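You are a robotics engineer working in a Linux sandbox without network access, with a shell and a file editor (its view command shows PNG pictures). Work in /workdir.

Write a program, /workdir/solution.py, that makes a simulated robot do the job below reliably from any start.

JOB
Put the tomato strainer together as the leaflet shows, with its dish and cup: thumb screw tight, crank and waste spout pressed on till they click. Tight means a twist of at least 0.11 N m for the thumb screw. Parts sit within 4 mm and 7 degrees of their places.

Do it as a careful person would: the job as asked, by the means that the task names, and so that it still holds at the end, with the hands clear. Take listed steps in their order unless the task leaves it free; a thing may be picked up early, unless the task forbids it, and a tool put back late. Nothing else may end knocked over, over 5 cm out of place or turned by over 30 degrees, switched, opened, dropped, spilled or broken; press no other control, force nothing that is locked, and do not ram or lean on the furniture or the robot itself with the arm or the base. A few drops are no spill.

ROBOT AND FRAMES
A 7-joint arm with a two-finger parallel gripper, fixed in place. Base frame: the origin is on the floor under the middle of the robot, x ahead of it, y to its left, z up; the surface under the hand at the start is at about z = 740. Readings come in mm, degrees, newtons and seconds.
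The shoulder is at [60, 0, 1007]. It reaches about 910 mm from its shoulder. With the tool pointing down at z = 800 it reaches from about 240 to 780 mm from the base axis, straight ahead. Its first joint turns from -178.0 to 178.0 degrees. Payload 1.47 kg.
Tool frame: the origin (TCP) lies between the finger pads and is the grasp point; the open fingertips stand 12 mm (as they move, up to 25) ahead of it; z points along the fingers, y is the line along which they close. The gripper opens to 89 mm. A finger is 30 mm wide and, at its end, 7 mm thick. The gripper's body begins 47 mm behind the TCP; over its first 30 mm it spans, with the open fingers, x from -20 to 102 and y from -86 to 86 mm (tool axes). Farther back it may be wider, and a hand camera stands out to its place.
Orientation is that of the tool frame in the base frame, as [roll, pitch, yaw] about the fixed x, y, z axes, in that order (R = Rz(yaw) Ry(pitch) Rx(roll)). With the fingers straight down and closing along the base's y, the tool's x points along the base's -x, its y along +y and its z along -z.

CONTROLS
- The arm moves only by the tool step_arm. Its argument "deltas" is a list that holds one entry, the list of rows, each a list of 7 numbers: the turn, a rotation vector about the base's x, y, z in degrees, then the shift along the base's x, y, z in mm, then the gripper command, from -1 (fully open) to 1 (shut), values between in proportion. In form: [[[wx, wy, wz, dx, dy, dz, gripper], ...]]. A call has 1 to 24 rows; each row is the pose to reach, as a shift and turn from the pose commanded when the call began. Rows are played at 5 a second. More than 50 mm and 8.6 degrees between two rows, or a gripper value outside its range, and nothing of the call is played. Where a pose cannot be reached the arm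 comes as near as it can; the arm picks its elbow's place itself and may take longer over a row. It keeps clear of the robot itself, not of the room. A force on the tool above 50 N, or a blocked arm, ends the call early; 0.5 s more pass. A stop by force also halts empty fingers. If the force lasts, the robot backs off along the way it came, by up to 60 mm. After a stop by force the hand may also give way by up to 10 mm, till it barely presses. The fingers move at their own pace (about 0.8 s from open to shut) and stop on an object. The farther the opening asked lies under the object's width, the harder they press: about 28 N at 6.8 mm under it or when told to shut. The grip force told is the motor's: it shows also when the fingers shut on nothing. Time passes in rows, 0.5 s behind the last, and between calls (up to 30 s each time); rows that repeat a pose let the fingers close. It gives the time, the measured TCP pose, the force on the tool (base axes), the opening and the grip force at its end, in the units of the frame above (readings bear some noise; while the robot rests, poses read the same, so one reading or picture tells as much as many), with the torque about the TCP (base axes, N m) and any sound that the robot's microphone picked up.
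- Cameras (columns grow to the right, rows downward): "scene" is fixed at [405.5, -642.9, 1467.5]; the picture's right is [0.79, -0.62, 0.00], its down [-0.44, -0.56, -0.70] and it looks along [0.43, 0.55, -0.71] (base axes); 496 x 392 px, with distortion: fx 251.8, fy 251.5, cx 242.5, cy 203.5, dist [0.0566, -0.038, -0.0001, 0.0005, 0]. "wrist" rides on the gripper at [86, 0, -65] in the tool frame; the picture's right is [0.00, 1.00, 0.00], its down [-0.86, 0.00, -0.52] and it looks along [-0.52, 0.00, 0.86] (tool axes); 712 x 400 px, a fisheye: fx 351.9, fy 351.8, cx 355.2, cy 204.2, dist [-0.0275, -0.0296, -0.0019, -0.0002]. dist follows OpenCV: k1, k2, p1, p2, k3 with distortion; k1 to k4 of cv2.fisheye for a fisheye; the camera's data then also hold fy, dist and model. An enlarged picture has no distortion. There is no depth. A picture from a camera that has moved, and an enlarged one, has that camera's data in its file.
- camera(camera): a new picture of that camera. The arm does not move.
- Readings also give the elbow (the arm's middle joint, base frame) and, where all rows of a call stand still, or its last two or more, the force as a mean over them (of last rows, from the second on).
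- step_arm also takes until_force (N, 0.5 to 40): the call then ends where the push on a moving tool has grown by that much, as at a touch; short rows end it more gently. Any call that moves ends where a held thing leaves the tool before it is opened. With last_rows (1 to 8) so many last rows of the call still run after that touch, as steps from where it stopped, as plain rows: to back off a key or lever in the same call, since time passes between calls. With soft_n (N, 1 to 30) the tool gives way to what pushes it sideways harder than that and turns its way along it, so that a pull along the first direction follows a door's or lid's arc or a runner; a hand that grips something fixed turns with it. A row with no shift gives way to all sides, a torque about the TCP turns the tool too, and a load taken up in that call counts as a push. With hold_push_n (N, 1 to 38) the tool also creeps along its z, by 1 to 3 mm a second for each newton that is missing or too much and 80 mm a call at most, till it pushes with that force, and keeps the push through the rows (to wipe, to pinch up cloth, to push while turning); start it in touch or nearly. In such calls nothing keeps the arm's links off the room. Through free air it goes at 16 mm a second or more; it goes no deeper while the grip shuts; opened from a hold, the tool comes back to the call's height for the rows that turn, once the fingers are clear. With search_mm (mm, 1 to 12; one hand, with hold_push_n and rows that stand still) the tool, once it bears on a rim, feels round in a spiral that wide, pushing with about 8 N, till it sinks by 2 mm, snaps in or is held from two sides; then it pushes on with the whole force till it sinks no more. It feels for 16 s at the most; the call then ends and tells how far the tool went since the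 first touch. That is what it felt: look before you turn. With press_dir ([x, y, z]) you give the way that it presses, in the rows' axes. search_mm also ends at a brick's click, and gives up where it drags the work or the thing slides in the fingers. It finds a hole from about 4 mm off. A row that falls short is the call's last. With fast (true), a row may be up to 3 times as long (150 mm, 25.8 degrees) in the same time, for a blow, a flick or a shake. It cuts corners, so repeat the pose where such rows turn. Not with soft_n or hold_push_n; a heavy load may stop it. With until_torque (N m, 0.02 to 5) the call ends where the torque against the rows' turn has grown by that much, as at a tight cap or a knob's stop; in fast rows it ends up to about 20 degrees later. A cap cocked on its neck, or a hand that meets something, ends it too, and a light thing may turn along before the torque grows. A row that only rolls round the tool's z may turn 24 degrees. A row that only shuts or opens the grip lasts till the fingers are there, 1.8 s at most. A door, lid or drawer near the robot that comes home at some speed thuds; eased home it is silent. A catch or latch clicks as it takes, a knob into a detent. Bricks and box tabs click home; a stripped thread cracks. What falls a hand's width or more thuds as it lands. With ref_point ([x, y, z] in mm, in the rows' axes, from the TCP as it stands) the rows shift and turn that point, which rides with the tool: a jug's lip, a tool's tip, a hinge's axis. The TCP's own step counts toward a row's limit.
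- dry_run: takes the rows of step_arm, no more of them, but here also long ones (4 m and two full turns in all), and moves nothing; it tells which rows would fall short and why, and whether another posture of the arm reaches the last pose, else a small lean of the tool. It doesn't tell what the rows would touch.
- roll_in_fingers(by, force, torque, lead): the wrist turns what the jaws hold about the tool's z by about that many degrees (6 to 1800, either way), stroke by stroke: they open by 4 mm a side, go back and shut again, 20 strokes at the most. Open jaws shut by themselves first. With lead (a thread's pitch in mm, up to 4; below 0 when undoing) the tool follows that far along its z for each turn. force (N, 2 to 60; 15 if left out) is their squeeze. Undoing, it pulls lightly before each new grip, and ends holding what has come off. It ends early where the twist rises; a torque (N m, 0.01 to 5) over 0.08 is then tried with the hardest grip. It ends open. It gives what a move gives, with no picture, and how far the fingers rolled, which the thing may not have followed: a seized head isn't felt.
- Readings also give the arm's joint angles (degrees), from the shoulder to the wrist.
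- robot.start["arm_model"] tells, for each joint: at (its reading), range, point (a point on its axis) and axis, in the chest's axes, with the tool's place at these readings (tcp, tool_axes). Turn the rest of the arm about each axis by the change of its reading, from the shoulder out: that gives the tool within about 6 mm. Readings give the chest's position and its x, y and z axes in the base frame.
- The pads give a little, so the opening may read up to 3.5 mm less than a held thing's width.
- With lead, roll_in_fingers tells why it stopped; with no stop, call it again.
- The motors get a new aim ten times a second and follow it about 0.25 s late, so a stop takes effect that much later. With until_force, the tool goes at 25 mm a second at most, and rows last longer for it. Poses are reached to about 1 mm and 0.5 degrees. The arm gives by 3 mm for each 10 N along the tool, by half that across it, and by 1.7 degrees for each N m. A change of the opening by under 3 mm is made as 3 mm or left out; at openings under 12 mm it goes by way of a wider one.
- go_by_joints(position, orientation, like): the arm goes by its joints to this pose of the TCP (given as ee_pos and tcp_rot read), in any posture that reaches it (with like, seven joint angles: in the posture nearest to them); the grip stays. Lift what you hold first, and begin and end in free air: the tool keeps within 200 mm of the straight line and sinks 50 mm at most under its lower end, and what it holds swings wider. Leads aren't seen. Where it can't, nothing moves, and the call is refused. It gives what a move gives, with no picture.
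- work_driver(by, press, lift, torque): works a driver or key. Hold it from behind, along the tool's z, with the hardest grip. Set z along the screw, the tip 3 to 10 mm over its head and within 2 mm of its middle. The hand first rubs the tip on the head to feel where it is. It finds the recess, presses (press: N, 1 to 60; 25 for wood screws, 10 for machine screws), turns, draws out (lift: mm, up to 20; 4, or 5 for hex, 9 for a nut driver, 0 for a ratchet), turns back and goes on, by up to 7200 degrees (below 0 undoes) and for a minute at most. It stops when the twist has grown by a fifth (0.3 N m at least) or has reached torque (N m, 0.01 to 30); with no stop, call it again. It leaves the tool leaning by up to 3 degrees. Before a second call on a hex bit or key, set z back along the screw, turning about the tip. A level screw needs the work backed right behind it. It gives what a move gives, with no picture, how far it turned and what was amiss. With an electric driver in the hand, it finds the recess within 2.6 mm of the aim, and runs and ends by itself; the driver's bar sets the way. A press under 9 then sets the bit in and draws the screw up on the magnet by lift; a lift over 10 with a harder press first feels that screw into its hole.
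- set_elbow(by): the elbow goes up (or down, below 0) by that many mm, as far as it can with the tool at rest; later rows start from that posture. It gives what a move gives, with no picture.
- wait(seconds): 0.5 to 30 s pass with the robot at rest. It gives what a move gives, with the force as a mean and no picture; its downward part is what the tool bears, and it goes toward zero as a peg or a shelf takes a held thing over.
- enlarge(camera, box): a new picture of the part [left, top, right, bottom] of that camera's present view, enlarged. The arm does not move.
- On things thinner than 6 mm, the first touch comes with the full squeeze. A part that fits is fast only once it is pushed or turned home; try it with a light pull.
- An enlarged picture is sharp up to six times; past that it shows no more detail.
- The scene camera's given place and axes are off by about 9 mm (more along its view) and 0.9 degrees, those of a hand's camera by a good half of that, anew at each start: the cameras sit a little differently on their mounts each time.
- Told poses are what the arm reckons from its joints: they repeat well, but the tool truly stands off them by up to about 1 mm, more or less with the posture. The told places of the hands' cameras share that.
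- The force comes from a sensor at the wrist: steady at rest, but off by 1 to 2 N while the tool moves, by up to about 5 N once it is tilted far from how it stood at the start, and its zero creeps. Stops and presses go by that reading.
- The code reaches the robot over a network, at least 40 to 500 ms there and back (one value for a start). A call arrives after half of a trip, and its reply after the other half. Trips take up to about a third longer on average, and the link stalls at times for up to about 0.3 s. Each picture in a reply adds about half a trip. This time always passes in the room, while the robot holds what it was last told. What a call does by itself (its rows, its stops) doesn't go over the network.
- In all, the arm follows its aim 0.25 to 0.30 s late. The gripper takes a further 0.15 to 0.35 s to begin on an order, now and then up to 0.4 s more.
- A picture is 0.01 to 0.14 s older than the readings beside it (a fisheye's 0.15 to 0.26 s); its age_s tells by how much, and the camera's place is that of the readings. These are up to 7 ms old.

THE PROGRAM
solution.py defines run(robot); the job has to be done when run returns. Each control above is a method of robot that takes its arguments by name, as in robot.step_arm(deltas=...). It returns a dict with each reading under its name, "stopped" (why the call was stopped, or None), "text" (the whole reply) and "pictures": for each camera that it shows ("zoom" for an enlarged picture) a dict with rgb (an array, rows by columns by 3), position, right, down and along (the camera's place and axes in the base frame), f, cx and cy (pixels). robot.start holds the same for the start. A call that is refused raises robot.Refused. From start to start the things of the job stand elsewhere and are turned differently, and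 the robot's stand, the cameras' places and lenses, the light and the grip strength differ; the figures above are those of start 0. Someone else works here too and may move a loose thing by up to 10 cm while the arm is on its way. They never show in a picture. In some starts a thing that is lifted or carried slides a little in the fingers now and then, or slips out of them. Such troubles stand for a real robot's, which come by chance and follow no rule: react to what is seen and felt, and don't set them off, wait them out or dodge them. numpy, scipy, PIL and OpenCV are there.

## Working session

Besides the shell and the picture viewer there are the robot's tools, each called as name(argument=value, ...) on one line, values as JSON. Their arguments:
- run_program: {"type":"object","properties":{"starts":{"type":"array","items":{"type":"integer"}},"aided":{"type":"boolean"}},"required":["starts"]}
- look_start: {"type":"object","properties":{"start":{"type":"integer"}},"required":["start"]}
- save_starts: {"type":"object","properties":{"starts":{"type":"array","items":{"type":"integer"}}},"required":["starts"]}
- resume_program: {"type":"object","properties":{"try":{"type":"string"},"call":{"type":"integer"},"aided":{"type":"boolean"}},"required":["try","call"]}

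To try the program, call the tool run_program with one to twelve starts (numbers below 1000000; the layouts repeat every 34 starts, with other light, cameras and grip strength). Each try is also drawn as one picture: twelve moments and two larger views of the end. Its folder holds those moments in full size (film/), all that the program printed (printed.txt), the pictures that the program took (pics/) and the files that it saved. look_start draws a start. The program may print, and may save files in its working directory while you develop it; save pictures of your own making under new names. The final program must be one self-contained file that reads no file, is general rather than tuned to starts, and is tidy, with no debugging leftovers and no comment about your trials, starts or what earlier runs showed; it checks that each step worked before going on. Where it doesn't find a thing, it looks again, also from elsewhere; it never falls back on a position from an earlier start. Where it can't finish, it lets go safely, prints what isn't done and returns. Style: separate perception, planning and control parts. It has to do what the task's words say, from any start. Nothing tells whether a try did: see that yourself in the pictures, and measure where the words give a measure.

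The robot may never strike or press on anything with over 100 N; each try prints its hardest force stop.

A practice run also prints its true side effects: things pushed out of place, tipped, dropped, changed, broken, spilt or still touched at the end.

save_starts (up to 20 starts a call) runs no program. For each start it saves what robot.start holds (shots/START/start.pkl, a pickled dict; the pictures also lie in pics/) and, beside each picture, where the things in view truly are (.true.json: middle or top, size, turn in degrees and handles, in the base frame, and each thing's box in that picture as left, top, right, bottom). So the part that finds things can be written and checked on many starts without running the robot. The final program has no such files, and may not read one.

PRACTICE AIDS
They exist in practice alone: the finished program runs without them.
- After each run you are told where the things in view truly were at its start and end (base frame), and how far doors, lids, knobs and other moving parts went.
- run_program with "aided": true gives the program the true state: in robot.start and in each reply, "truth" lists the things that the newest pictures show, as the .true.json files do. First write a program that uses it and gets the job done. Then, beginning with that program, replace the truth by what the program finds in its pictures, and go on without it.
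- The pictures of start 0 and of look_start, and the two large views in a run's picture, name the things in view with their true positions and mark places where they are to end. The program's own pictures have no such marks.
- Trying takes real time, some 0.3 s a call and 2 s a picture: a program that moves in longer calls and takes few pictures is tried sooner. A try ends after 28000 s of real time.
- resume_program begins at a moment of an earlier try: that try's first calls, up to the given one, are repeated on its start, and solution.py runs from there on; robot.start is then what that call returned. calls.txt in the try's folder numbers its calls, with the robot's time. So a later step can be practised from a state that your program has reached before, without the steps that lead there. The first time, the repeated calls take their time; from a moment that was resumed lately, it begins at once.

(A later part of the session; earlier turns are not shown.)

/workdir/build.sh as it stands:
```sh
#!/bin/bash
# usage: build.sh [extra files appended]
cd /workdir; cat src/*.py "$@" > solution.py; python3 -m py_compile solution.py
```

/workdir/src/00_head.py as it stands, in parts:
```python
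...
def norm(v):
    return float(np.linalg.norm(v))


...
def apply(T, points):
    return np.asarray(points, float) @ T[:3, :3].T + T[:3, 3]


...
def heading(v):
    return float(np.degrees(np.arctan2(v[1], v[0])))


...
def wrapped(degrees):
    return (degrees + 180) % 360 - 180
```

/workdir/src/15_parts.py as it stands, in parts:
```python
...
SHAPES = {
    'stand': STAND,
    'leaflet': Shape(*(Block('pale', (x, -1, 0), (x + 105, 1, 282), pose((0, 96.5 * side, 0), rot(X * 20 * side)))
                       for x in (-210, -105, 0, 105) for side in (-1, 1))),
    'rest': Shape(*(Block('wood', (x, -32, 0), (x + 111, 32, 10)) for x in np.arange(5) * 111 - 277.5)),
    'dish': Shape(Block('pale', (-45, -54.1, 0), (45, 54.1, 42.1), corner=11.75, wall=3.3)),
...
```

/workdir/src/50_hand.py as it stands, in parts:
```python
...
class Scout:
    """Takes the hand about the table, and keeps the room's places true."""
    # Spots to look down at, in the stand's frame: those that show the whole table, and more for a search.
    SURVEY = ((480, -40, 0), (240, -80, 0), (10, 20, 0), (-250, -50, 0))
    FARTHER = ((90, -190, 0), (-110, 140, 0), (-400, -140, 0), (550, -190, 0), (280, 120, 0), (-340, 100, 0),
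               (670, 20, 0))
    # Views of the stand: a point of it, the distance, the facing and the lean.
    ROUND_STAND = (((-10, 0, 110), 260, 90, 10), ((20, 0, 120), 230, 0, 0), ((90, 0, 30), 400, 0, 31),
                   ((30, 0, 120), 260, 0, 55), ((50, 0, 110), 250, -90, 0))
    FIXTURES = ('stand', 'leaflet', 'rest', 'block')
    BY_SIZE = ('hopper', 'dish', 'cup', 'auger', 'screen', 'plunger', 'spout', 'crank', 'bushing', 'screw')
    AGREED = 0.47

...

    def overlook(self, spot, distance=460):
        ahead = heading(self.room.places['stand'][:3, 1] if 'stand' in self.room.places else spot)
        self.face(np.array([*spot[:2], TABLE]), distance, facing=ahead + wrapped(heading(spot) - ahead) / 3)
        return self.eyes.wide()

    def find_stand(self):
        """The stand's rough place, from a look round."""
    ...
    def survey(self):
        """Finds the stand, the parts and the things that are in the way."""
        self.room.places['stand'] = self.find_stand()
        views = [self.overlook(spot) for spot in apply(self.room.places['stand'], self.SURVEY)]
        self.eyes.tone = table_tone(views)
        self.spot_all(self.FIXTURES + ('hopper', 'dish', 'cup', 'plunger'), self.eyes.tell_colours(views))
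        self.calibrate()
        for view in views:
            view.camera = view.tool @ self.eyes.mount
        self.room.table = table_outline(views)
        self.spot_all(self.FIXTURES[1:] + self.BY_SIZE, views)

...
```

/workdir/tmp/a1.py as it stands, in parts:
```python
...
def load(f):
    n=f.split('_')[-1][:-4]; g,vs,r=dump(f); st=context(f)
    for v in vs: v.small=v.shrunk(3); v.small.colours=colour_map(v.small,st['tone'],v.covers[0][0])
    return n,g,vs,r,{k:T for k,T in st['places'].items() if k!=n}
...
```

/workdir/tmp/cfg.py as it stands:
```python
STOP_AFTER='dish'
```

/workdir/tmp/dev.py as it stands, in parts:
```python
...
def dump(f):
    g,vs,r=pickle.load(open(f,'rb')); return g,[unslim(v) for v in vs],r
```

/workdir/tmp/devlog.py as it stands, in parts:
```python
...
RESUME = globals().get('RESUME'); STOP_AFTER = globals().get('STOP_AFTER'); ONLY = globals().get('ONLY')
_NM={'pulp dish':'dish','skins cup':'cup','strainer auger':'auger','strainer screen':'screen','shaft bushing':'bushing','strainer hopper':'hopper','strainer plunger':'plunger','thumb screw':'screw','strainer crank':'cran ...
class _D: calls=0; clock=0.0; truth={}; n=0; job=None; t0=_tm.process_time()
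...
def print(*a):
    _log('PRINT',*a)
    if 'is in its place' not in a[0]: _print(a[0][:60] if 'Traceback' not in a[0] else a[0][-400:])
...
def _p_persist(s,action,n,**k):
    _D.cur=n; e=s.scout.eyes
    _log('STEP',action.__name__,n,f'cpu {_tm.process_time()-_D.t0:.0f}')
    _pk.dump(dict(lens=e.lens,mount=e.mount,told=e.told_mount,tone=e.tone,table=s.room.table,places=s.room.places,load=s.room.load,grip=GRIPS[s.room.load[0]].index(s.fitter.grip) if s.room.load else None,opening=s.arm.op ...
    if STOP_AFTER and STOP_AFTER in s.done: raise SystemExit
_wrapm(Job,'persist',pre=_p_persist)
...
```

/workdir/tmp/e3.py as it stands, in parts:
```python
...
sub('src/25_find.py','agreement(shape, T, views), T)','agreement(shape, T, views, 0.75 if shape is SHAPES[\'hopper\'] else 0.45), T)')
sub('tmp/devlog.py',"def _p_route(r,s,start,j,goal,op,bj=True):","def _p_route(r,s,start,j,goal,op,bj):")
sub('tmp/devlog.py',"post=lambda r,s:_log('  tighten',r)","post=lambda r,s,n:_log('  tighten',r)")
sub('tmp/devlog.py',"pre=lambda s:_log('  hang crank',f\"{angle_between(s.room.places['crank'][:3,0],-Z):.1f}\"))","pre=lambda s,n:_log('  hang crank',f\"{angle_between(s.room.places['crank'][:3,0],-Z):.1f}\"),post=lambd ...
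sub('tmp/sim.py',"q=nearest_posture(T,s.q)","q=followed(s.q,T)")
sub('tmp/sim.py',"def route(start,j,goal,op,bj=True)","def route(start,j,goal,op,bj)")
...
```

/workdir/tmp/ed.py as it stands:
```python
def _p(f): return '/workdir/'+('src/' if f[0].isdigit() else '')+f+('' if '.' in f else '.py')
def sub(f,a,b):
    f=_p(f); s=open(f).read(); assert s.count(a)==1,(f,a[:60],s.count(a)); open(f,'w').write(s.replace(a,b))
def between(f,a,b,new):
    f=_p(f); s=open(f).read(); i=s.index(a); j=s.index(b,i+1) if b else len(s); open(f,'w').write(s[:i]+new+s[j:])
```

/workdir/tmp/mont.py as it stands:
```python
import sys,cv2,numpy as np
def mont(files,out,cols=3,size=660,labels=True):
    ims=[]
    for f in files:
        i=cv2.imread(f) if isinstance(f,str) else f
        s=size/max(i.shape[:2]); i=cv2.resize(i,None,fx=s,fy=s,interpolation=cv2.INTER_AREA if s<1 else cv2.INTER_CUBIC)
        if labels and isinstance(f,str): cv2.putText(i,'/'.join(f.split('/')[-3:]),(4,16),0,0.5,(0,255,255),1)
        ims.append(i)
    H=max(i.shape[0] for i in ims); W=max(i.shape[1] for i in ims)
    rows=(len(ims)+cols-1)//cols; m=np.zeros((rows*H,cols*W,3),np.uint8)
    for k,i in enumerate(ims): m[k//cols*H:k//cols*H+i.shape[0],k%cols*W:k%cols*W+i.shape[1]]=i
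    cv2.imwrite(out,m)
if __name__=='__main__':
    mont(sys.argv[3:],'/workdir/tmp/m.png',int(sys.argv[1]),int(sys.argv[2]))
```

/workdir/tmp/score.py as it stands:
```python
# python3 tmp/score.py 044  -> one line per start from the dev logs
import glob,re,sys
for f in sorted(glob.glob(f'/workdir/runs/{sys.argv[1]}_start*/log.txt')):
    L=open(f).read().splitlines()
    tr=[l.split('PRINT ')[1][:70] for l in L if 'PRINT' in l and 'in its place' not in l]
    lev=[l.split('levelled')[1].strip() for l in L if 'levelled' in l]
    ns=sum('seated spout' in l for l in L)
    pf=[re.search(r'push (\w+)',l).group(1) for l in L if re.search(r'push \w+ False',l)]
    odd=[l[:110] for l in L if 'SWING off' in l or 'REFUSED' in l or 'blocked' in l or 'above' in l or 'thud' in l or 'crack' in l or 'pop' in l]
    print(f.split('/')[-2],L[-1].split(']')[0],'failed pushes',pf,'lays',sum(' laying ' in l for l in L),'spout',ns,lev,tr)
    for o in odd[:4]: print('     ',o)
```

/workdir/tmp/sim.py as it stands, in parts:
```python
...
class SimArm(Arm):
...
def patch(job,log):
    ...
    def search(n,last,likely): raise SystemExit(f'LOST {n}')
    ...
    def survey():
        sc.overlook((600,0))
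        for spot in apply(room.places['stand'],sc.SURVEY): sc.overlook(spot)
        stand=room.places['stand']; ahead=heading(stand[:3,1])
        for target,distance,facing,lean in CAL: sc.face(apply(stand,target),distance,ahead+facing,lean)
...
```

run_program(starts=[20,22,64,54,56,61,55,57,58,59,60,62], aided=true)

```text
start 20: the program ran to its end; ended at 1004 s after 385 calls; force stops 0; side effects: none; picture: runs/049_start20/film.png
truly, at the start (base frame, mm): pulp dish middle [681.0, -332.0, 761.0], turned 58.0 degrees; skins cup middle [674.0, -179.0, 766.0], turned 3.0 degrees; strainer auger middle [498.0, 104.0, 787.0], turned -94.0 degrees; strainer screen middle [484.0, -109.0, 786.0], turned -94.0 degrees; shaft bushing middle [508.0, 261.0, 786.0], turned -94.0 degrees; strainer hopper middle [754.0, 403.0, 784.0], turned 176.0 degrees; strainer plunger middle [585.0, 225.0, 804.0], turned -15.0 degrees; thumb screw middle [451.0, 551.0, 752.0], turned 55.0 degrees; strainer crank middle [520.0, 357.0, 751.0], turned -162.0 degrees; waste spout middle [476.0, -234.0, 786.0], turned -120.0 degrees; drying rest middle [491.0, 8.0, 763.0], turned -94.0 degrees
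truly, at the end (base frame, mm): pulp dish middle [670.0, 95.0, 775.0], turned 90.0 degrees; skins cup middle [671.0, 8.0, 780.0], turned 92.0 degrees; strainer screen middle [670.0, 113.0, 844.0], turned 170.0 degrees; shaft bushing middle [670.0, 261.0, 844.0], turned 180.0 degrees; strainer hopper middle [670.0, 220.0, 923.0], turned 155.0 degrees; strainer plunger middle [671.0, 220.0, 941.0], turned 1.0 degrees; thumb screw middle [670.0, 157.0, 888.0], turned -99.0 degrees; strainer crank middle [670.0, 308.0, 810.0], turned 171.0 degrees; waste spout middle [670.0, 45.0, 843.0], turned 137.0 degrees; drying rest middle [491.0, 8.0, 763.0], turned -94.0 degrees
The strainer is put together.

start 22: the program ran to its end; ended at 950 s after 406 calls; force stops 0; side effects: none; picture: runs/049_start22/film.png
truly, at the start (base frame, mm): pulp dish middle [691.0, -155.0, 761.0], turned -7.0 degrees; skins cup middle [583.0, -217.0, 766.0], turned -43.0 degrees; strainer auger middle [440.0, 144.0, 787.0], turned -96.0 degrees; strainer screen middle [417.0, -68.0, 786.0], turned -96.0 degrees; shaft bushing middle [457.0, 301.0, 786.0], turned -96.0 degrees; strainer hopper middle [625.0, 509.0, 784.0], turned 170.0 degrees; strainer plunger middle [560.0, 401.0, 804.0], turned -76.0 degrees; thumb screw middle [652.0, 351.0, 752.0], turned -106.0 degrees; strainer crank middle [475.0, 408.0, 751.0], turned -180.0 degrees; waste spout middle [403.0, -193.0, 786.0], turned -123.0 degrees; drying rest middle [429.0, 48.0, 763.0], turned -96.0 degrees
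truly, at the end (base frame, mm): pulp dish middle [621.0, 146.0, 775.0], turned 90.0 degrees; skins cup middle [621.0, 58.0, 780.0], turned -63.0 degrees; strainer screen middle [620.0, 163.0, 844.0], turned 91.0 degrees; shaft bushing middle [620.0, 311.0, 844.0], turned 0.0 degrees; strainer hopper middle [620.0, 269.0, 923.0], turned 161.0 degrees; strainer plunger middle [620.0, 269.0, 941.0], turned -73.0 degrees; thumb screw middle [620.0, 207.0, 888.0], turned -167.0 degrees; strainer crank middle [621.0, 358.0, 810.0], turned 180.0 degrees; waste spout middle [620.0, 95.0, 844.0], turned 154.0 degrees; drying rest middle [429.0, 48.0, 763.0], turned -96.0 degrees
The strainer is put together.

start 64: the program ran to its end; ended at 819 s after 350 calls; force stops 0; side effects: none; picture: runs/049_start64/film.png
truly, at the start (base frame, mm): pulp dish middle [351.0, -468.0, 761.0], turned 128.0 degrees; skins cup middle [583.0, -359.0, 766.0], turned 65.0 degrees; strainer auger middle [396.0, -120.0, 787.0], turned -131.0 degrees; strainer screen middle [255.0, -281.0, 786.0], turned -131.0 degrees; shaft bushing middle [500.0, -1.0, 786.0], turned -131.0 degrees; strainer hopper middle [792.0, -67.0, 784.0], turned 153.0 degrees; strainer plunger middle [884.0, 23.0, 804.0], turned 108.0 degrees; thumb screw middle [830.0, 86.0, 752.0], turned -30.0 degrees; strainer crank middle [584.0, 48.0, 751.0], turned 121.0 degrees; waste spout middle [173.0, -375.0, 786.0], turned -158.0 degrees; drying rest middle [332.0, -193.0, 763.0], turned -131.0 degrees
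truly, at the end (base frame, mm): pulp dish middle [542.0, -264.0, 775.0], turned 45.0 degrees; skins cup middle [480.0, -327.0, 780.0], turned 148.0 degrees; strainer screen middle [554.0, -252.0, 844.0], turned 124.0 degrees; shaft bushing middle [659.0, -147.0, 844.0], turned 37.0 degrees; strainer hopper middle [630.0, -177.0, 923.0], turned 169.0 degrees; strainer plunger middle [629.0, -176.0, 941.0], turned 91.0 degrees; thumb screw middle [585.0, -221.0, 888.0], turned -104.0 degrees; strainer crank middle [692.0, -115.0, 810.0], turned 131.0 degrees; waste spout middle [506.0, -301.0, 844.0], turned 64.0 degrees; drying rest middle [333.0, -193.0, 763.0], turned -131.0 degrees
The strainer is put together.

start 54: the program ran to its end; ended at 874 s after 382 calls; force stops 0; side effects: none; picture: runs/049_start54/film.png
truly, at the start (base frame, mm): pulp dish middle [681.0, -332.0, 761.0], turned 58.0 degrees; skins cup middle [674.0, -179.0, 766.0], turned 3.0 degrees; strainer auger middle [498.0, 104.0, 787.0], turned -94.0 degrees; strainer screen middle [484.0, -109.0, 786.0], turned -94.0 degrees; shaft bushing middle [508.0, 261.0, 786.0], turned -94.0 degrees; strainer hopper middle [754.0, 403.0, 784.0], turned 176.0 degrees; strainer plunger middle [585.0, 225.0, 804.0], turned -15.0 degrees; thumb screw middle [451.0, 551.0, 752.0], turned 55.0 degrees; strainer crank middle [520.0, 357.0, 751.0], turned -162.0 degrees; waste spout middle [476.0, -234.0, 786.0], turned -120.0 degrees; drying rest middle [491.0, 8.0, 763.0], turned -94.0 degrees
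truly, at the end (base frame, mm): pulp dish middle [671.0, 97.0, 775.0], turned 90.0 degrees; skins cup middle [670.0, 8.0, 780.0], turned 100.0 degrees; strainer screen middle [670.0, 113.0, 844.0], turned 173.0 degrees; shaft bushing middle [670.0, 261.0, 844.0], turned 180.0 degrees; strainer hopper middle [670.0, 220.0, 923.0], turned -169.0 degrees; strainer plunger middle [671.0, 220.0, 941.0], turned 5.0 degrees; thumb screw middle [670.0, 157.0, 888.0], turned -88.0 degrees; strainer crank middle [672.0, 308.0, 810.0], turned 180.0 degrees; waste spout middle [670.0, 45.0, 843.0], turned 135.0 degrees; drying rest middle [492.0, 8.0, 763.0], turned -94.0 degrees
The strainer is put together.

start 56: the program ran to its end; ended at 1135 s after 461 calls; force stops 0; side effects: none; picture: runs/049_start56/film.png
truly, at the start (base frame, mm): pulp dish middle [691.0, -155.0, 761.0], turned -7.0 degrees; skins cup middle [583.0, -217.0, 766.0], turned -43.0 degrees; strainer auger middle [440.0, 144.0, 787.0], turned -96.0 degrees; strainer screen middle [417.0, -68.0, 786.0], turned -96.0 degrees; shaft bushing middle [457.0, 301.0, 786.0], turned -96.0 degrees; strainer hopper middle [625.0, 509.0, 784.0], turned 170.0 degrees; strainer plunger middle [560.0, 401.0, 804.0], turned -76.0 degrees; thumb screw middle [652.0, 351.0, 752.0], turned -106.0 degrees; strainer crank middle [475.0, 408.0, 751.0], turned -180.0 degrees; waste spout middle [403.0, -193.0, 786.0], turned -123.0 degrees; drying rest middle [429.0, 48.0, 763.0], turned -96.0 degrees
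truly, at the end (base frame, mm): pulp dish middle [620.0, 146.0, 775.0], turned 90.0 degrees; skins cup middle [620.0, 58.0, 780.0], turned 77.0 degrees; strainer screen middle [620.0, 163.0, 844.0], turned 161.0 degrees; shaft bushing middle [620.0, 311.0, 844.0], turned 178.0 degrees; strainer hopper middle [620.0, 270.0, 923.0], turned 136.0 degrees; strainer plunger middle [621.0, 270.0, 941.0], turned -85.0 degrees; thumb screw middle [620.0, 207.0, 888.0], turned -166.0 degrees; strainer crank middle [621.0, 358.0, 810.0], turned 180.0 degrees; waste spout middle [620.0, 95.0, 844.0], turned 134.0 degrees; drying rest middle [430.0, 48.0, 763.0], turned -96.0 degrees
Trouble with the dish: there is no way to grip the dish.
The strainer is put together.

start 61: the program ran to its end; ended at 873 s after 376 calls; force stops 0; side effects: none; picture: runs/049_start61/film.png
truly, at the start (base frame, mm): pulp dish middle [751.0, -160.0, 761.0], turned 153.0 degrees; skins cup middle [829.0, 171.0, 766.0], turned -162.0 degrees; strainer auger middle [536.0, 39.0, 787.0], turned -88.0 degrees; strainer screen middle [544.0, -175.0, 786.0], turned -88.0 degrees; shaft bushing middle [531.0, 196.0, 786.0], turned -88.0 degrees; strainer hopper middle [777.0, 322.0, 784.0], turned 158.0 degrees; strainer plunger middle [612.0, 341.0, 804.0], turned 99.0 degrees; thumb screw middle [597.0, 504.0, 752.0], turned -63.0 degrees; strainer crank middle [524.0, 374.0, 751.0], turned -172.0 degrees; waste spout middle [548.0, -300.0, 786.0], turned -114.0 degrees; peg block middle [500.0, 522.0, 752.0], turned -90.0 degrees
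truly, at the end (base frame, mm): pulp dish middle [669.0, 96.0, 775.0], turned -90.0 degrees; skins cup middle [671.0, 8.0, 780.0], turned 134.0 degrees; strainer screen middle [670.0, 113.0, 844.0], turned 9.0 degrees; shaft bushing middle [670.0, 262.0, 844.0], turned 180.0 degrees; strainer hopper middle [670.0, 220.0, 923.0], turned -177.0 degrees; strainer plunger middle [670.0, 221.0, 941.0], turned 97.0 degrees; thumb screw middle [670.0, 157.0, 888.0], turned -71.0 degrees; strainer crank middle [671.0, 308.0, 810.0], turned 178.0 degrees; waste spout middle [670.0, 45.0, 844.0], turned 10.0 degrees; drying rest middle [538.0, -58.0, 763.0], turned -88.0 degrees
The strainer is put together.

start 55: the program ran to its end; ended at 772 s after 326 calls; force stops 0; side effects: none; picture: runs/049_start55/film.png
truly, at the start (base frame, mm): pulp dish middle [606.0, -243.0, 761.0], turned 155.0 degrees; skins cup middle [625.0, -107.0, 766.0], turned -52.0 degrees; strainer auger middle [394.0, 45.0, 787.0], turned -90.0 degrees; strainer screen middle [396.0, -168.0, 786.0], turned -90.0 degrees; shaft bushing middle [394.0, 203.0, 786.0], turned -90.0 degrees; strainer hopper middle [764.0, 354.0, 784.0], turned -5.0 degrees; strainer plunger middle [488.0, 417.0, 804.0], turned 110.0 degrees; thumb screw middle [463.0, 613.0, 752.0], turned 75.0 degrees; strainer crank middle [394.0, 317.0, 751.0], turned -173.0 degrees; waste spout middle [396.0, -293.0, 786.0], turned -116.0 degrees; drying rest middle [395.0, -51.0, 763.0], turned -90.0 degrees; tomato strainer leaflet middle [824.0, -97.0, 873.0], turned -98.0 degrees
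truly, at the end (base frame, mm): pulp dish middle [570.0, 96.0, 775.0], turned 90.0 degrees; skins cup middle [570.0, 8.0, 780.0], turned -107.0 degrees; strainer screen middle [570.0, 113.0, 844.0], turned 169.0 degrees; shaft bushing middle [570.0, 261.0, 844.0], turned 0.0 degrees; strainer hopper middle [570.0, 220.0, 923.0], turned -30.0 degrees; strainer plunger middle [570.0, 221.0, 941.0], turned 82.0 degrees; thumb screw middle [570.0, 157.0, 888.0], turned -58.0 degrees; strainer crank middle [570.0, 308.0, 810.0], turned 1.0 degrees; waste spout middle [570.0, 45.0, 844.0], turned 151.0 degrees; drying rest middle [395.0, -51.0, 763.0], turned -90.0 degrees
The strainer is put together.

start 57: the program ran to its end; ended at 765 s after 363 calls; force stops 0; side effects: none; picture: runs/049_start57/film.png
truly, at the start (base frame, mm): pulp dish middle [619.0, -193.0, 761.0], turned 69.0 degrees; skins cup middle [556.0, -66.0, 766.0], turned 52.0 degrees; strainer auger middle [368.0, 146.0, 787.0], turned -86.0 degrees; strainer screen middle [385.0, -67.0, 786.0], turned -85.0 degrees; shaft bushing middle [356.0, 304.0, 786.0], turned -86.0 degrees; strainer hopper middle [584.0, 490.0, 784.0], turned 160.0 degrees; strainer plunger middle [476.0, 364.0, 804.0], turned -178.0 degrees; thumb screw middle [727.0, 283.0, 752.0], turned 147.0 degrees; strainer crank middle [377.0, 408.0, 751.0], turned 153.0 degrees; waste spout middle [395.0, -191.0, 786.0], turned -112.0 degrees
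truly, at the end (base frame, mm): pulp dish middle [570.0, 146.0, 775.0], turned 90.0 degrees; skins cup middle [570.0, 58.0, 780.0], turned 161.0 degrees; strainer screen middle [570.0, 163.0, 844.0], turned 119.0 degrees; shaft bushing middle [570.0, 311.0, 844.0], turned 5.0 degrees; strainer hopper middle [570.0, 269.0, 923.0], turned 100.0 degrees; strainer plunger middle [571.0, 269.0, 941.0], turned 122.0 degrees; thumb screw middle [570.0, 207.0, 888.0], turned -44.0 degrees; strainer crank middle [570.0, 358.0, 810.0], turned 3.0 degrees; waste spout middle [570.0, 95.0, 844.0], turned 22.0 degrees; drying rest middle [376.0, 50.0, 763.0], turned -86.0 degrees
The strainer is put together.

start 58: the program ran to its end; ended at 809 s after 334 calls; force stops 0; side effects: none; picture: runs/049_start58/film.png
truly, at the start (base frame, mm): pulp dish middle [637.0, -202.0, 761.0], turned 129.0 degrees; skins cup middle [679.0, -337.0, 766.0], turned -90.0 degrees; strainer auger middle [456.0, 77.0, 787.0], turned -87.0 degrees; strainer screen middle [467.0, -136.0, 786.0], turned -87.0 degrees; shaft bushing middle [447.0, 235.0, 786.0], turned -87.0 degrees; strainer hopper middle [758.0, 411.0, 784.0], turned -119.0 degrees; strainer plunger middle [585.0, 553.0, 804.0], turned 106.0 degrees; thumb screw middle [374.0, 207.0, 752.0], turned 48.0 degrees; strainer crank middle [441.0, 332.0, 751.0], turned 174.0 degrees; waste spout middle [473.0, -261.0, 786.0], turned -113.0 degrees; drying rest middle [461.0, -19.0, 763.0], turned -87.0 degrees
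truly, at the end (base frame, mm): pulp dish middle [621.0, 46.0, 775.0], turned 90.0 degrees; skins cup middle [620.0, -42.0, 780.0], turned -146.0 degrees; strainer screen middle [620.0, 63.0, 844.0], turned 169.0 degrees; shaft bushing middle [620.0, 212.0, 844.0], turned 123.0 degrees; strainer hopper middle [621.0, 170.0, 923.0], turned -169.0 degrees; strainer plunger middle [621.0, 170.0, 941.0], turned 78.0 degrees; thumb screw middle [620.0, 107.0, 888.0], turned -147.0 degrees; strainer crank middle [621.0, 258.0, 810.0], turned 179.0 degrees; waste spout middle [620.0, -5.0, 844.0], turned 121.0 degrees; drying rest middle [461.0, -19.0, 763.0], turned -87.0 degrees
The strainer is put together.

start 59: the program ran to its end; ended at 1004 s after 404 calls; force stops 0; side effects: none; picture: runs/049_start59/film.png
truly, at the start (base frame, mm): pulp dish middle [634.0, -263.0, 761.0], turned 72.0 degrees; skins cup middle [615.0, -144.0, 766.0], turned -133.0 degrees; strainer auger middle [431.0, 108.0, 787.0], turned -95.0 degrees; strainer screen middle [413.0, -104.0, 786.0], turned -95.0 degrees; shaft bushing middle [445.0, 266.0, 786.0], turned -95.0 degrees; strainer hopper middle [794.0, 413.0, 784.0], turned -21.0 degrees; strainer plunger middle [540.0, 563.0, 804.0], turned -13.0 degrees; thumb screw middle [471.0, 431.0, 752.0], turned 5.0 degrees; strainer crank middle [573.0, 411.0, 751.0], turned -163.0 degrees; waste spout middle [402.0, -229.0, 786.0], turned -121.0 degrees; drying rest middle [423.0, 13.0, 763.0], turned -95.0 degrees
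truly, at the end (base frame, mm): pulp dish middle [621.0, 146.0, 775.0], turned 90.0 degrees; skins cup middle [621.0, 58.0, 780.0], turned -33.0 degrees; strainer screen middle [620.0, 163.0, 844.0], turned 170.0 degrees; shaft bushing middle [620.0, 312.0, 844.0], turned 178.0 degrees; strainer hopper middle [620.0, 269.0, 923.0], turned -16.0 degrees; strainer plunger middle [620.0, 269.0, 941.0], turned -38.0 degrees; thumb screw middle [620.0, 207.0, 888.0], turned -67.0 degrees; strainer crank middle [622.0, 358.0, 810.0], turned 180.0 degrees; waste spout middle [620.0, 95.0, 844.0], turned 65.0 degrees; drying rest middle [423.0, 13.0, 763.0], turned -95.0 degrees
Trouble with the screw: there is no way to grip the screw.
The strainer is put together.

start 60: the program ran to its end; ended at 910 s after 385 calls; force stops 0; side effects: none; picture: runs/049_start60/film.png
truly, at the start (base frame, mm): pulp dish middle [589.0, -378.0, 761.0], turned 51.0 degrees; skins cup middle [655.0, -220.0, 766.0], turned 69.0 degrees; strainer auger middle [432.0, 87.0, 787.0], turned -95.0 degrees; strainer screen middle [414.0, -126.0, 786.0], turned -95.0 degrees; shaft bushing middle [445.0, 244.0, 786.0], turned -95.0 degrees; strainer hopper middle [576.0, 301.0, 784.0], turned 12.0 degrees; strainer plunger middle [634.0, 506.0, 804.0], turned 124.0 degrees; thumb screw middle [583.0, 442.0, 752.0], turned 26.0 degrees; strainer crank middle [370.0, 339.0, 751.0], turned 175.0 degrees; waste spout middle [403.0, -251.0, 786.0], turned -121.0 degrees; drying rest middle [424.0, -9.0, 763.0], turned -95.0 degrees
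truly, at the end (base frame, mm): pulp dish middle [569.0, 46.0, 775.0], turned 90.0 degrees; skins cup middle [570.0, -43.0, 780.0], turned 2.0 degrees; strainer screen middle [570.0, 63.0, 844.0], turned 170.0 degrees; shaft bushing middle [570.0, 211.0, 844.0], turned 3.0 degrees; strainer hopper middle [570.0, 170.0, 923.0], turned -37.0 degrees; strainer plunger middle [570.0, 169.0, 941.0], turned 89.0 degrees; thumb screw middle [570.0, 107.0, 888.0], turned -58.0 degrees; strainer crank middle [570.0, 258.0, 810.0], turned 16.0 degrees; waste spout middle [570.0, -5.0, 843.0], turned 141.0 degrees; drying rest middle [424.0, -9.0, 763.0], turned -95.0 degrees
Trouble with the cup: the fingers missed the cup.
The strainer is put together.

start 62: the program ran to its end; ended at 871 s after 362 calls; force stops 0; side effects: none; picture: runs/049_start62/film.png
truly, at the start (base frame, mm): pulp dish middle [540.0, -180.0, 761.0], turned 55.0 degrees; skins cup middle [530.0, -390.0, 766.0], turned 86.0 degrees; strainer auger middle [399.0, 139.0, 787.0], turned -88.0 degrees; strainer screen middle [409.0, -74.0, 786.0], turned -87.0 degrees; shaft bushing middle [392.0, 297.0, 786.0], turned -88.0 degrees; strainer hopper middle [588.0, 428.0, 784.0], turned -149.0 degrees; strainer plunger middle [651.0, 559.0, 804.0], turned -93.0 degrees; thumb screw middle [408.0, 636.0, 752.0], turned -167.0 degrees; strainer crank middle [372.0, 395.0, 751.0], turned 171.0 degrees; waste spout middle [414.0, -199.0, 786.0], turned -114.0 degrees; drying rest middle [404.0, 43.0, 763.0], turned -87.0 degrees
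truly, at the end (base frame, mm): pulp dish middle [570.0, 96.0, 775.0], turned 90.0 degrees; skins cup middle [570.0, 7.0, 780.0], turned 165.0 degrees; strainer screen middle [570.0, 113.0, 844.0], turned 170.0 degrees; shaft bushing middle [570.0, 261.0, 844.0], turned 179.0 degrees; strainer hopper middle [570.0, 220.0, 923.0], turned -133.0 degrees; strainer plunger middle [570.0, 220.0, 941.0], turned -115.0 degrees; thumb screw middle [570.0, 157.0, 888.0], turned -65.0 degrees; strainer crank middle [571.0, 308.0, 810.0], turned 179.0 degrees; waste spout middle [570.0, 45.0, 844.0], turned 151.0 degrees; drying rest middle [404.0, 43.0, 763.0], turned -88.0 degrees
The strainer is put together.
```

```bash
cd /workdir; python3 tmp/score.py 049 | cut -c1-260; grep -h spotted runs/049_*/log.txt | cut -c20-; grep -h hidden runs/049_*/log.txt; echo; grep -n -B12 -A14 -m1 "no way to grip" runs/049_start56/log.txt | cut -c1-210
```

```text
049_start20 [385 1003s failed pushes ['auger'] lays 2 spout 2 ['True [ 0.9  0.2 -2.3]'] ['The strainer is put together.']
049_start22 [406 949s failed pushes [] lays 2 spout 2 ['True [ 0.4  0.1 -1.2]'] ['The strainer is put together.']
049_start54 [382 874s failed pushes ['auger'] lays 2 spout 2 ['True [ 1.3  0.4 -1.7]'] ['The strainer is put together.']
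049_start55 [326 771s failed pushes [] lays 0 spout 2 ['True [ 1.1 -0.4 -0.2]'] ['The strainer is put together.']
049_start56 [461 1134s failed pushes [] lays 2 spout 2 ['True [ 1.1  0.1 -0.1]'] ['Trouble with the dish: there is no way to grip the dish.', 'The strainer is put together.']
049_start57 [363 764s failed pushes [] lays 2 spout 2 ['True [ 0.6 -0.3 -1.1]'] ['The strainer is put together.']
049_start58 [334 808s failed pushes [] lays 0 spout 2 ['True [ 1.1  0.6 -1.6]'] ['The strainer is put together.']
049_start59 [404 1003s failed pushes ['dish', 'bushing'] lays 0 spout 2 ['True [ 0.7  0.8 -2. ]'] ['Trouble with the screw: there is no way to grip the screw.', 'The strainer is put together.']
049_start60 [385 909s failed pushes ['auger'] lays 1 spout 2 ['True [ 0.8  0.4 -1.4]'] ['Trouble with the cup: the fingers missed the cup.', 'The strainer is put together.']
049_start61 [376 872s failed pushes [] lays 3 spout 2 ['True [ 1.  -0.2 -0.7]'] ['The strainer is put together.']
049_start62 [362 871s failed pushes [] lays 2 spout 2 ['True [ 1.1  0.5 -0.4]'] ['The strainer is put together.']
049_start64 [350 819s failed pushes [] lays 1 spout 2 ['True [ 0.7  0.2 -0.7]'] ['The strainer is put together.']
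 leaflet:? rest:18 block:1 hopper:2 dish:2 cup:1 auger:2 screen:2 plunger:1 spout:2 crank:2 bushing:2 screw:1
 leaflet:? rest:18 block:0 hopper:1 dish:NONE cup:1 auger:2 screen:2 plunger:1 spout:2 crank:2 bushing:2 screw:1
 leaflet:? rest:18 block:2 hopper:1 dish:1 cup:1 auger:1 screen:1 plunger:2 spout:2 crank:2 bushing:2 screw:4
 leaflet:? rest:18 block:1 hopper:2 dish:1 cup:2 auger:2 screen:2 plunger:2 spout:2 crank:4 bushing:3 screw:4
 leaflet:? rest:18 block:3 hopper:1 dish:NONE cup:1 auger:1 screen:1 plunger:2 spout:2 crank:2 bushing:2 screw:2
 leaflet:? rest:18 block:1 hopper:1 dish:0 cup:1 auger:1 screen:1 plunger:0 spout:1 crank:1 bushing:1 screw:2
 leaflet:? rest:18 block:2 hopper:2 dish:2 cup:3 auger:1 screen:1 plunger:2 spout:2 crank:2 bushing:2 screw:1
 leaflet:? rest:18 block:1 hopper:1 dish:1 cup:1 auger:1 screen:2 plunger:2 spout:1 crank:1 bushing:2 screw:856
 leaflet:? rest:18 block:0 hopper:0 dish:2 cup:1 auger:1 screen:1 plunger:1 spout:2 crank:1 bushing:6 screw:1
 leaflet:? rest:18 block:1 hopper:1 dish:1 cup:2 auger:1 screen:1 plunger:0 spout:2 crank:1 bushing:1 screw:1
 leaflet:? rest:18 block:2 hopper:2 dish:1 cup:1 auger:1 screen:1 plunger:4 spout:2 crank:2 bushing:7 screw:3
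 leaflet:? rest:19 block:1 hopper:2 dish:1 cup:2 auger:1 screen:2 plunger:2 spout:1 crank:2 bushing:1 screw:2
[57 125s]    hidden dish 0.49
[116 327s]    hidden dish 0.51

32-[70 158s]    lying dish q=0.20 moved [-0.   0.3  0.1] 0deg err [131.8 205.9   0.2] (true [691.0, -155.0, 761.0] -7.0/0)
33-[70 158s]    lying dish q=0.33 moved [-1.6  2.6 -0.2] 1deg err [130.4 206.3  -0.1] (true [691.0, -155.0, 761.0] -7.0/0)
34-[70 158s]    lying dish q=0.36 moved [-2.9  0.5  0.1] 2deg err [129.3 204.7   0.1] (true [691.0, -155.0, 761.0] -7.0/0)
35-[70 158s]    lying dish q=0.19 moved [-2.1  0.9  0. ] 1deg err [130.2 207.  -17.9] (true [691.0, -155.0, 761.0] -7.0/0)
36-[70 158s]    lying dish q=0.19 moved [-2.1  0.9  0. ] 1deg err [130.2 207.  -17.9] (true [691.0, -155.0, 761.0] -7.0/0)
37-[70 158s]    lying dish q=0.19 moved [ 0.  -0.1  0.1] 0deg err [132.3 203.7 -17.8] (true [691.0, -155.0, 761.0] -7.0/0)
38-[70 158s]    lying dish q=0.33 moved [-1.6  2.6 -0.2] 1deg err [130.4 206.3  -0.1] (true [691.0, -155.0, 761.0] -7.0/0)
39-[70 158s]    lying dish q=0.33 moved [-1.6  2.6 -0.2] 1deg err [130.4 206.3  -0.1] (true [691.0, -155.0, 761.0] -7.0/0)
40-[70 158s]    anyhow dish q=0.56 z [-0.12, -0.06, -0.99] err [131.7 205.1  -9.6] (true [691.0, -155.0, 761.0] -7.0/0)
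41-[70 158s]    confirm dish [823.3  50.1 782.1] True
42-[70 158s]   grasp dish cost inf 
43-[70 158s]   grasp dish cost inf {'least': -1.5}
44:[70 158s] PRINT Trouble with the dish: there is no way to grip the dish.
45-[70 158s]  search dish [825.4  51.3 772.3] 0
46-[83 207s]    lying dish q=0.20 moved [-0.1  0.  -0. ] 0deg err [138.8 218.6   0. ] (true [691.0, -155.0, 761.0] -7.0/0)
47-[83 207s]    lying dish q=0.17 moved [ 0.5 -1.7  0.2] 1deg err [132.  205.6   0.2] (true [691.0, -155.0, 761.0] -7.0/0)
48-[83 207s]    lying dish q=0.33 moved [-2.   3.5 -0.4] 1deg err [137.1 214.9  -0.4] (true [691.0, -155.0, 761.0] -7.0/0)
49-[83 207s]    lying dish q=0.18 moved [-0.2  0.2 -0.3] 0deg err [131.4 207.6 -18.3] (true [691.0, -155.0, 761.0] -7.0/0)
50-[83 207s]    lying dish q=0.25 moved [ 0.5 -0.2  0. ] 1deg err [139.3 217.1  -1.2] (true [691.0, -155.0, 761.0] -7.0/0)
51-[83 207s]    lying dish q=0.20 moved [-1.1 -1.6  0.1] 1deg err [130.5 208.6 -29.6] (true [691.0, -155.0, 761.0] -7.0/0)
52-[83 207s]    lying dish q=0.18 moved [-0.2  0.2 -0.3] 0deg err [131.4 207.6 -18.3] (true [691.0, -155.0, 761.0] -7.0/0)
53-[83 207s]    lying dish q=0.18 moved [-0.2  0.2 -0.3] 0deg err [131.4 207.6 -18.3] (true [691.0, -155.0, 761.0] -7.0/0)
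54-[83 207s]    lying dish q=0.24 moved [-1.6 -2.4 -0. ] 0deg err [129.9 202.4 -19.4] (true [691.0, -155.0, 761.0] -7.0/0)
55-[83 207s]    lying dish q=0.24 moved [-1.6 -2.4 -0. ] 0deg err [129.9 202.4 -19.4] (true [691.0, -155.0, 761.0] -7.0/0)
56-[83 207s]    anyhow dish q=0.43 z [-0.13, -0.13, -0.98] err [138.1 216.   -4.8] (true [691.0, -155.0, 761.0] -7.0/0)
57-[83 207s]    confirm dish [829.8  63.6 782.1] False
58-[94 245s]    lying dish q=0.09 moved [ 0.2  0.1 -0.1] 0deg err [-13.7   8.5  -0.1] (true [691.0, -155.0, 761.0] -7.0/0)
```

```bash
cd /workdir; grep -n -B10 -A16 -m1 "no way to grip" runs/049_start59/log.txt | cut -c1-210; echo; grep -n -B8 -A8 -m1 "missed" runs/049_start60/log.txt | cut -c1-210
```

```text
53-[121 237s]    stand from here [ 0. -0.  0.]
54-[124 241s]    held screen q=0.82 gap 38.0 change [-0. -0. -0. -0.  0.  0.] err [-0.3 -0.2 -0.2] (true [621.0, 47.0, 846.0] -143.0/90)
55-[127 254s]    SHORT [620. 163. 859.] lean 0>-90 face -90 got [620. 158. 859.] lean 1>-117 face -90 [  3.  29.  16.  97. -10.  56. 112.] clock: 253.8 ee_pos: [620.0, 158.4, 859.3] tcp_rot: [179.7, -0.6, -90.3
56-[127 254s]   push screen True short by -0.4 [620. 158. 859.] lean 0>-90 face -90 F [-1.8 -6.9  0.8] gap 38.0 j [  3.  29.  16.  97. -10.  56. 112.]
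57-[129 258s]    SHORT [620. 158. 919.] lean 1>-117 face -90 got [619. 164. 920.] lean 0>-109 face -90 [  3.  25.  16.  93.  -8.  64. 112.] clock: 257.9 ee_pos: [619.2, 163.8, 919.9] tcp_rot: [179.9, -0.3, -90.
58-[131 259s]    seated screen q=0.81 offsets [0.7 0.1 2.1] in stand [ 50.7  -0.  105.2] err [-0.1  0.   0.7] (true [620.0, 164.0, 843.0] 96.0/92)
59-[131 259s] PRINT The screen is in its place.
60-[131 259s] STEP fit screw cpu 35
61-[131 259s]   grasp screw cost inf 
62-[131 259s]   grasp screw cost inf {'least': -1.5}
63:[131 259s] PRINT Trouble with the screw: there is no way to grip the screw.
64-[131 259s]  search screw [ 865.3 -313.5  752.2] 0
65-[151 294s]    lying screw q=0.16 moved [-0.1  0.2 -0.3] 0deg err [ 388.7 -718.7   -0.1] (true [471.0, 431.0, 752.0] 5.0/90)
66-[151 294s]    lying screw q=0.20 moved [-0.3 -0.4 -0.6] 1deg err [ 405.1 -715.    -0.5] (true [471.0, 431.0, 752.0] 5.0/90)
67-[151 294s]    lying screw q=0.13 moved [0.4 0.7 0.3] 0deg err [ 433.5 -696.3    7.3] (true [471.0, 431.0, 752.0] 5.0/90)
68-[151 294s]    lying screw q=0.21 moved [-1.  -0.7  0.5] 1deg err [ 394.2 -722.9   22.1] (true [471.0, 431.0, 752.0] 5.0/90)
69-[151 294s]    lying screw q=0.25 moved [1.8 0.2 0.3] 2deg err [ 406.3 -714.3    4. ] (true [471.0, 431.0, 752.0] 5.0/90)
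70-[151 294s]    lying screw q=0.23 moved [0.6 0.2 0.2] 9deg err [ 401.9 -719.7   36.4] (true [471.0, 431.0, 752.0] 5.0/90)
71-[151 294s]    lying screw q=0.24 moved [-2.1 -0.1  1.3] 3deg err [ 393.6 -703.1   25.9] (true [471.0, 431.0, 752.0] 5.0/90)
72-[151 294s]    lying screw q=0.23 moved [-0.6  1.7 -0.3] 4deg err [ 390.2 -713.6   18.5] (true [471.0, 431.0, 752.0] 5.0/90)
73-[151 294s]    lying screw q=0.28 moved [ 1.1 -0.8  0.3] 5deg err [ 397.4 -706.3   32.3] (true [471.0, 431.0, 752.0] 5.0/90)
74-[151 294s]    lying screw q=0.18 moved [ 1.1  1.  -0.7] 2deg err [ 398.9 -712.1   38.1] (true [471.0, 431.0, 752.0] 5.0/90)
75-[151 294s]    anyhow screw q=0.37 z [0.13, -0.59, 0.79] err [ 391.9 -709.5   34.1] (true [471.0, 431.0, 752.0] 5.0/90)
76-[151 294s]    confirm screw [ 843.4 -297.3  752.2] False
77-[175 364s]    lying screw q=0.17 moved [-0.5  0.8  0.9] 1deg err [ 414.2 -726.7    1.2] (true [471.0, 431.0, 752.0] 5.0/90)
78-[175 364s]    lying screw q=0.15 moved [ 2.  -0.7 -0.3] 6deg err [ 409.2 -704.7   -0.1] (true [471.0, 431.0, 752.0] 5.0/90)
79-[175 364s]    lying screw q=0.19 moved [-0.9  1.1  1.2] 1deg err [ 422.6 -694.     8.2] (true [471.0, 431.0, 752.0] 5.0/90)

13-[50 92s]    step_arm stopped in row 19: force  [] F [-0.1  0.2  0.8] gap 2.8
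14-[50 92s]   push dish True short by 1.0 [570.   2. 795.] lean 1>47 face -0 F [-0.1  0.2  0.8] gap 2.8 j [-14.  22.  15. 120.  -8.  39.   6.]
15-[54 97s]    seated dish q=0.96 offsets [-0.1  0.3  0.6] in stand [123.9   0.2  13.9] err [ 1.1 -0.4  0.2] (true [569.0, 46.0, 775.0] 90.0/0)
16-[54 97s] PRINT The dish is in its place.
17-[54 97s] STEP fit cup cpu 17
18-[54 97s]   grasp cup cost 8  #0 [ 656. -220.  791.] lean 0>0 face -57
19-[60 106s]    lying cup q=1.00 moved [-0.9 -0.4 -0.1] 2deg err [ 0.  -0.1 -0.1] (true [655.0, -220.0, 766.0] 69.0/0)
20-[60 106s]   grasp cup cost 9  #1 [ 655. -220.  791.] lean 0>-109 face -55
21:[65 118s] PRINT Trouble with the cup: the fingers missed the cup.
22-[65 118s]  search cup [ 655.  -220.1  739.9] 0
23-[85 146s]    lying cup q=0.40 moved [-1.9 -2.7  2.3] 1deg err [-0.4  1.1  2.3] (true [624.0, -154.0, 766.0] 68.0/0)
24-[85 146s]    lying cup q=0.99 moved [-0.  -0.2 -0.1] 1deg err [-0.7 -0.1 -0.1] (true [624.0, -154.0, 766.0] 68.0/0)
25-[85 146s]    lying cup q=0.24 moved [0.2 0.3 0.4] 1deg err [-0.7  1.   0.7] (true [624.0, -154.0, 766.0] 68.0/0)
26-[85 146s]    lying cup q=0.41 moved [0.9 0.1 1.6] 3deg err [-2.2  0.3  1.6] (true [624.0, -154.0, 766.0] 68.0/0)
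27-[85 146s]    lying cup q=0.99 moved [-0.  -0.2  0.6] 1deg err [-0.7 -0.1 -0.1] (true [624.0, -154.0, 766.0] 68.0/0)
28-[85 146s]    lying cup q=0.46 moved [-0.4 -0.  -0.1] 1deg err [-1.3 -0.1  4.9] (true [624.0, -154.0, 766.0] 68.0/0)
29-[85 146s]    lying cup q=0.99 moved [ 0.4 -0.2  0.6] 1deg err [-0.7 -0.1 -0.1] (true [624.0, -154.0, 766.0] 68.0/0)
```

```bash
cd /workdir; python3 tmp/mont.py 2 712 runs/049_start56/o*_survey[012].jpg runs/049_start59/o*_survey[013].jpg
```

```text
(no output)
```

View /workdir/tmp/m.png

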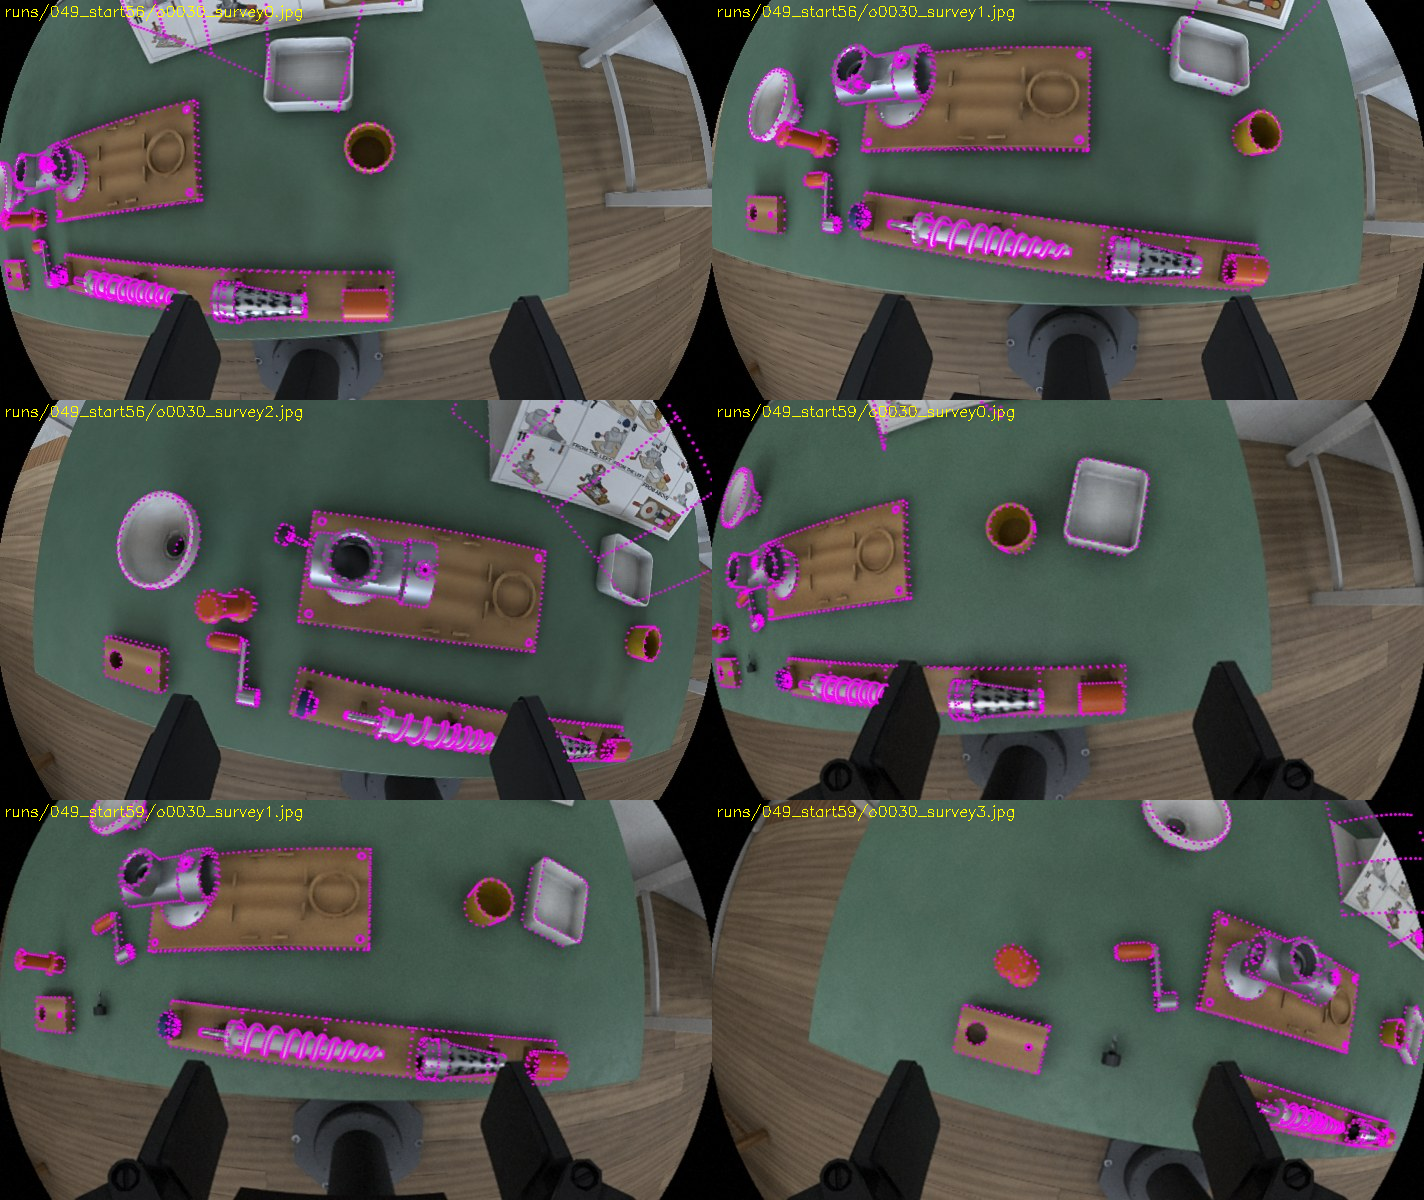

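```bash
cd /workdir/tmp; sed -i "s/'peg block':'block'}/'peg block':'block','tomato strainer leaflet':'leaflet'}/" devlog.py; cat > t3.py <<'E'
from dev import *
import json
tr={}
for f in glob.glob('/workdir/runs/0[34]*/s*_*.state'):
    s=int(f.split('_start')[1].split('/')[0])%34
    if s in tr or not f.endswith(('_cup.state','_plunger.state')): continue
    t=pickle.load(open(f,'rb'))['truth']; t=t.get('tomato strainer leaflet') or t.get('leaflet')
    if t: tr[s]=t
pickle.dump(tr,open('leaflet.pkl','wb'))
for run in sys.argv[1:]:
  out=[]
  for f in sorted(glob.glob(f'/workdir/runs/{run}_*/d*_survey.pkl')):
    s=int(f.split('_start')[1].split('/')[0]); _,P,_=pickle.load(open(f,'rb')); t=tr.get(s%34)
    if t and 'leaflet' in P: out.append(f"{s}:{norm((apply(P['leaflet'],SHAPES['leaflet'].centre)-t['centre'])[:2]):.0f}/{abs((heading(P['leaflet'][:3,0])-t['yaw']+90)%180-90):.0f}")
    else: out.append(f"{s}:{'?' if 'leaflet' in P else 'NONE'}")
  print(run,*out)
E
OMP_NUM_THREADS=1 python3 t3.py 044 046 048 049
```

```text
044 68:5/0 69:6/1 71:6/0 73:5/0 76:5/0 77:6/1 80:4/0 81:4/0 82:3/0 83:3/0 84:3/0 87:4/0
046 103:5/0 104:4/1 106:5/0 108:3/0 109:235/52 111:4/0 112:7/0 113:3/0 116:3/0 117:5/1 119:240/38 120:4/0
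048 20:4/0 21:3/0 22:4/1 23:6/0 24:5/0 25:4/0 26:49/0 27:6/0 28:7/0 29:4/0 30:8/0 31:143/89
049 20:5/0 22:53/33 54:5/0 55:29/0 56:54/36 57:4/1 58:5/0 59:136/89 60:4/0 61:199/65 62:4/0 64:5/0
```

```bash
cd /workdir/tmp; python3 - <<'E'
from ed import *
sub('50_hand','''    def overlook(self, spot, distance=460):''','''    def overlook(self, spot, distance=460, lean=31.0):''')
sub('50_hand','''distance, facing=ahead + wrapped(heading(spot) - ahead) / 3)''','''distance, ahead + wrapped(heading(spot) - ahead) / 3, lean)''')
sub('50_hand','''        self.room.places['stand'] = self.find_stand()
        views = [self.overlook(spot) for spot in apply(self.room.places['stand'], self.SURVEY)]
''','''        stand = self.room.places['stand'] = self.find_stand()
        views = [self.overlook(apply(stand, self.FAR_SIDE), 560, lean=55)]
        views += [self.overlook(spot) for spot in apply(stand, self.SURVEY)]
''')
sub('50_hand','''    # Spots to look down at, in the stand's frame: those that show the whole table, and more for a search.
    SURVEY = ((480, -40, 0), (240, -80, 0), (10, 20, 0), (-250, -50, 0))
''','''    # Spots to look at, in the stand's frame: those that show the whole table, and more for a search.
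    FAR_SIDE, SURVEY = (350, 160, 0), ((480, -20, 0), (240, -60, 0), (10, 40, 0), (-250, -20, 0))
''')
sub('tmp/devlog.py',"if STOP_AFTER and STOP_AFTER in s.done:","if STOP_AFTER and STOP_AFTER in s.done+['survey']:")
sub('tmp/sim.py',"        sc.overlook((600,0))\n","        sc.overlook((600,0)); sc.overlook(apply(room.places['stand'],sc.FAR_SIDE),560,55)\n")
E
cd ..; echo "STOP_AFTER='survey'" > tmp/cfg.py; ./build.sh tmp/cfg.py tmp/devlog.py
```

```text
(no output)
```

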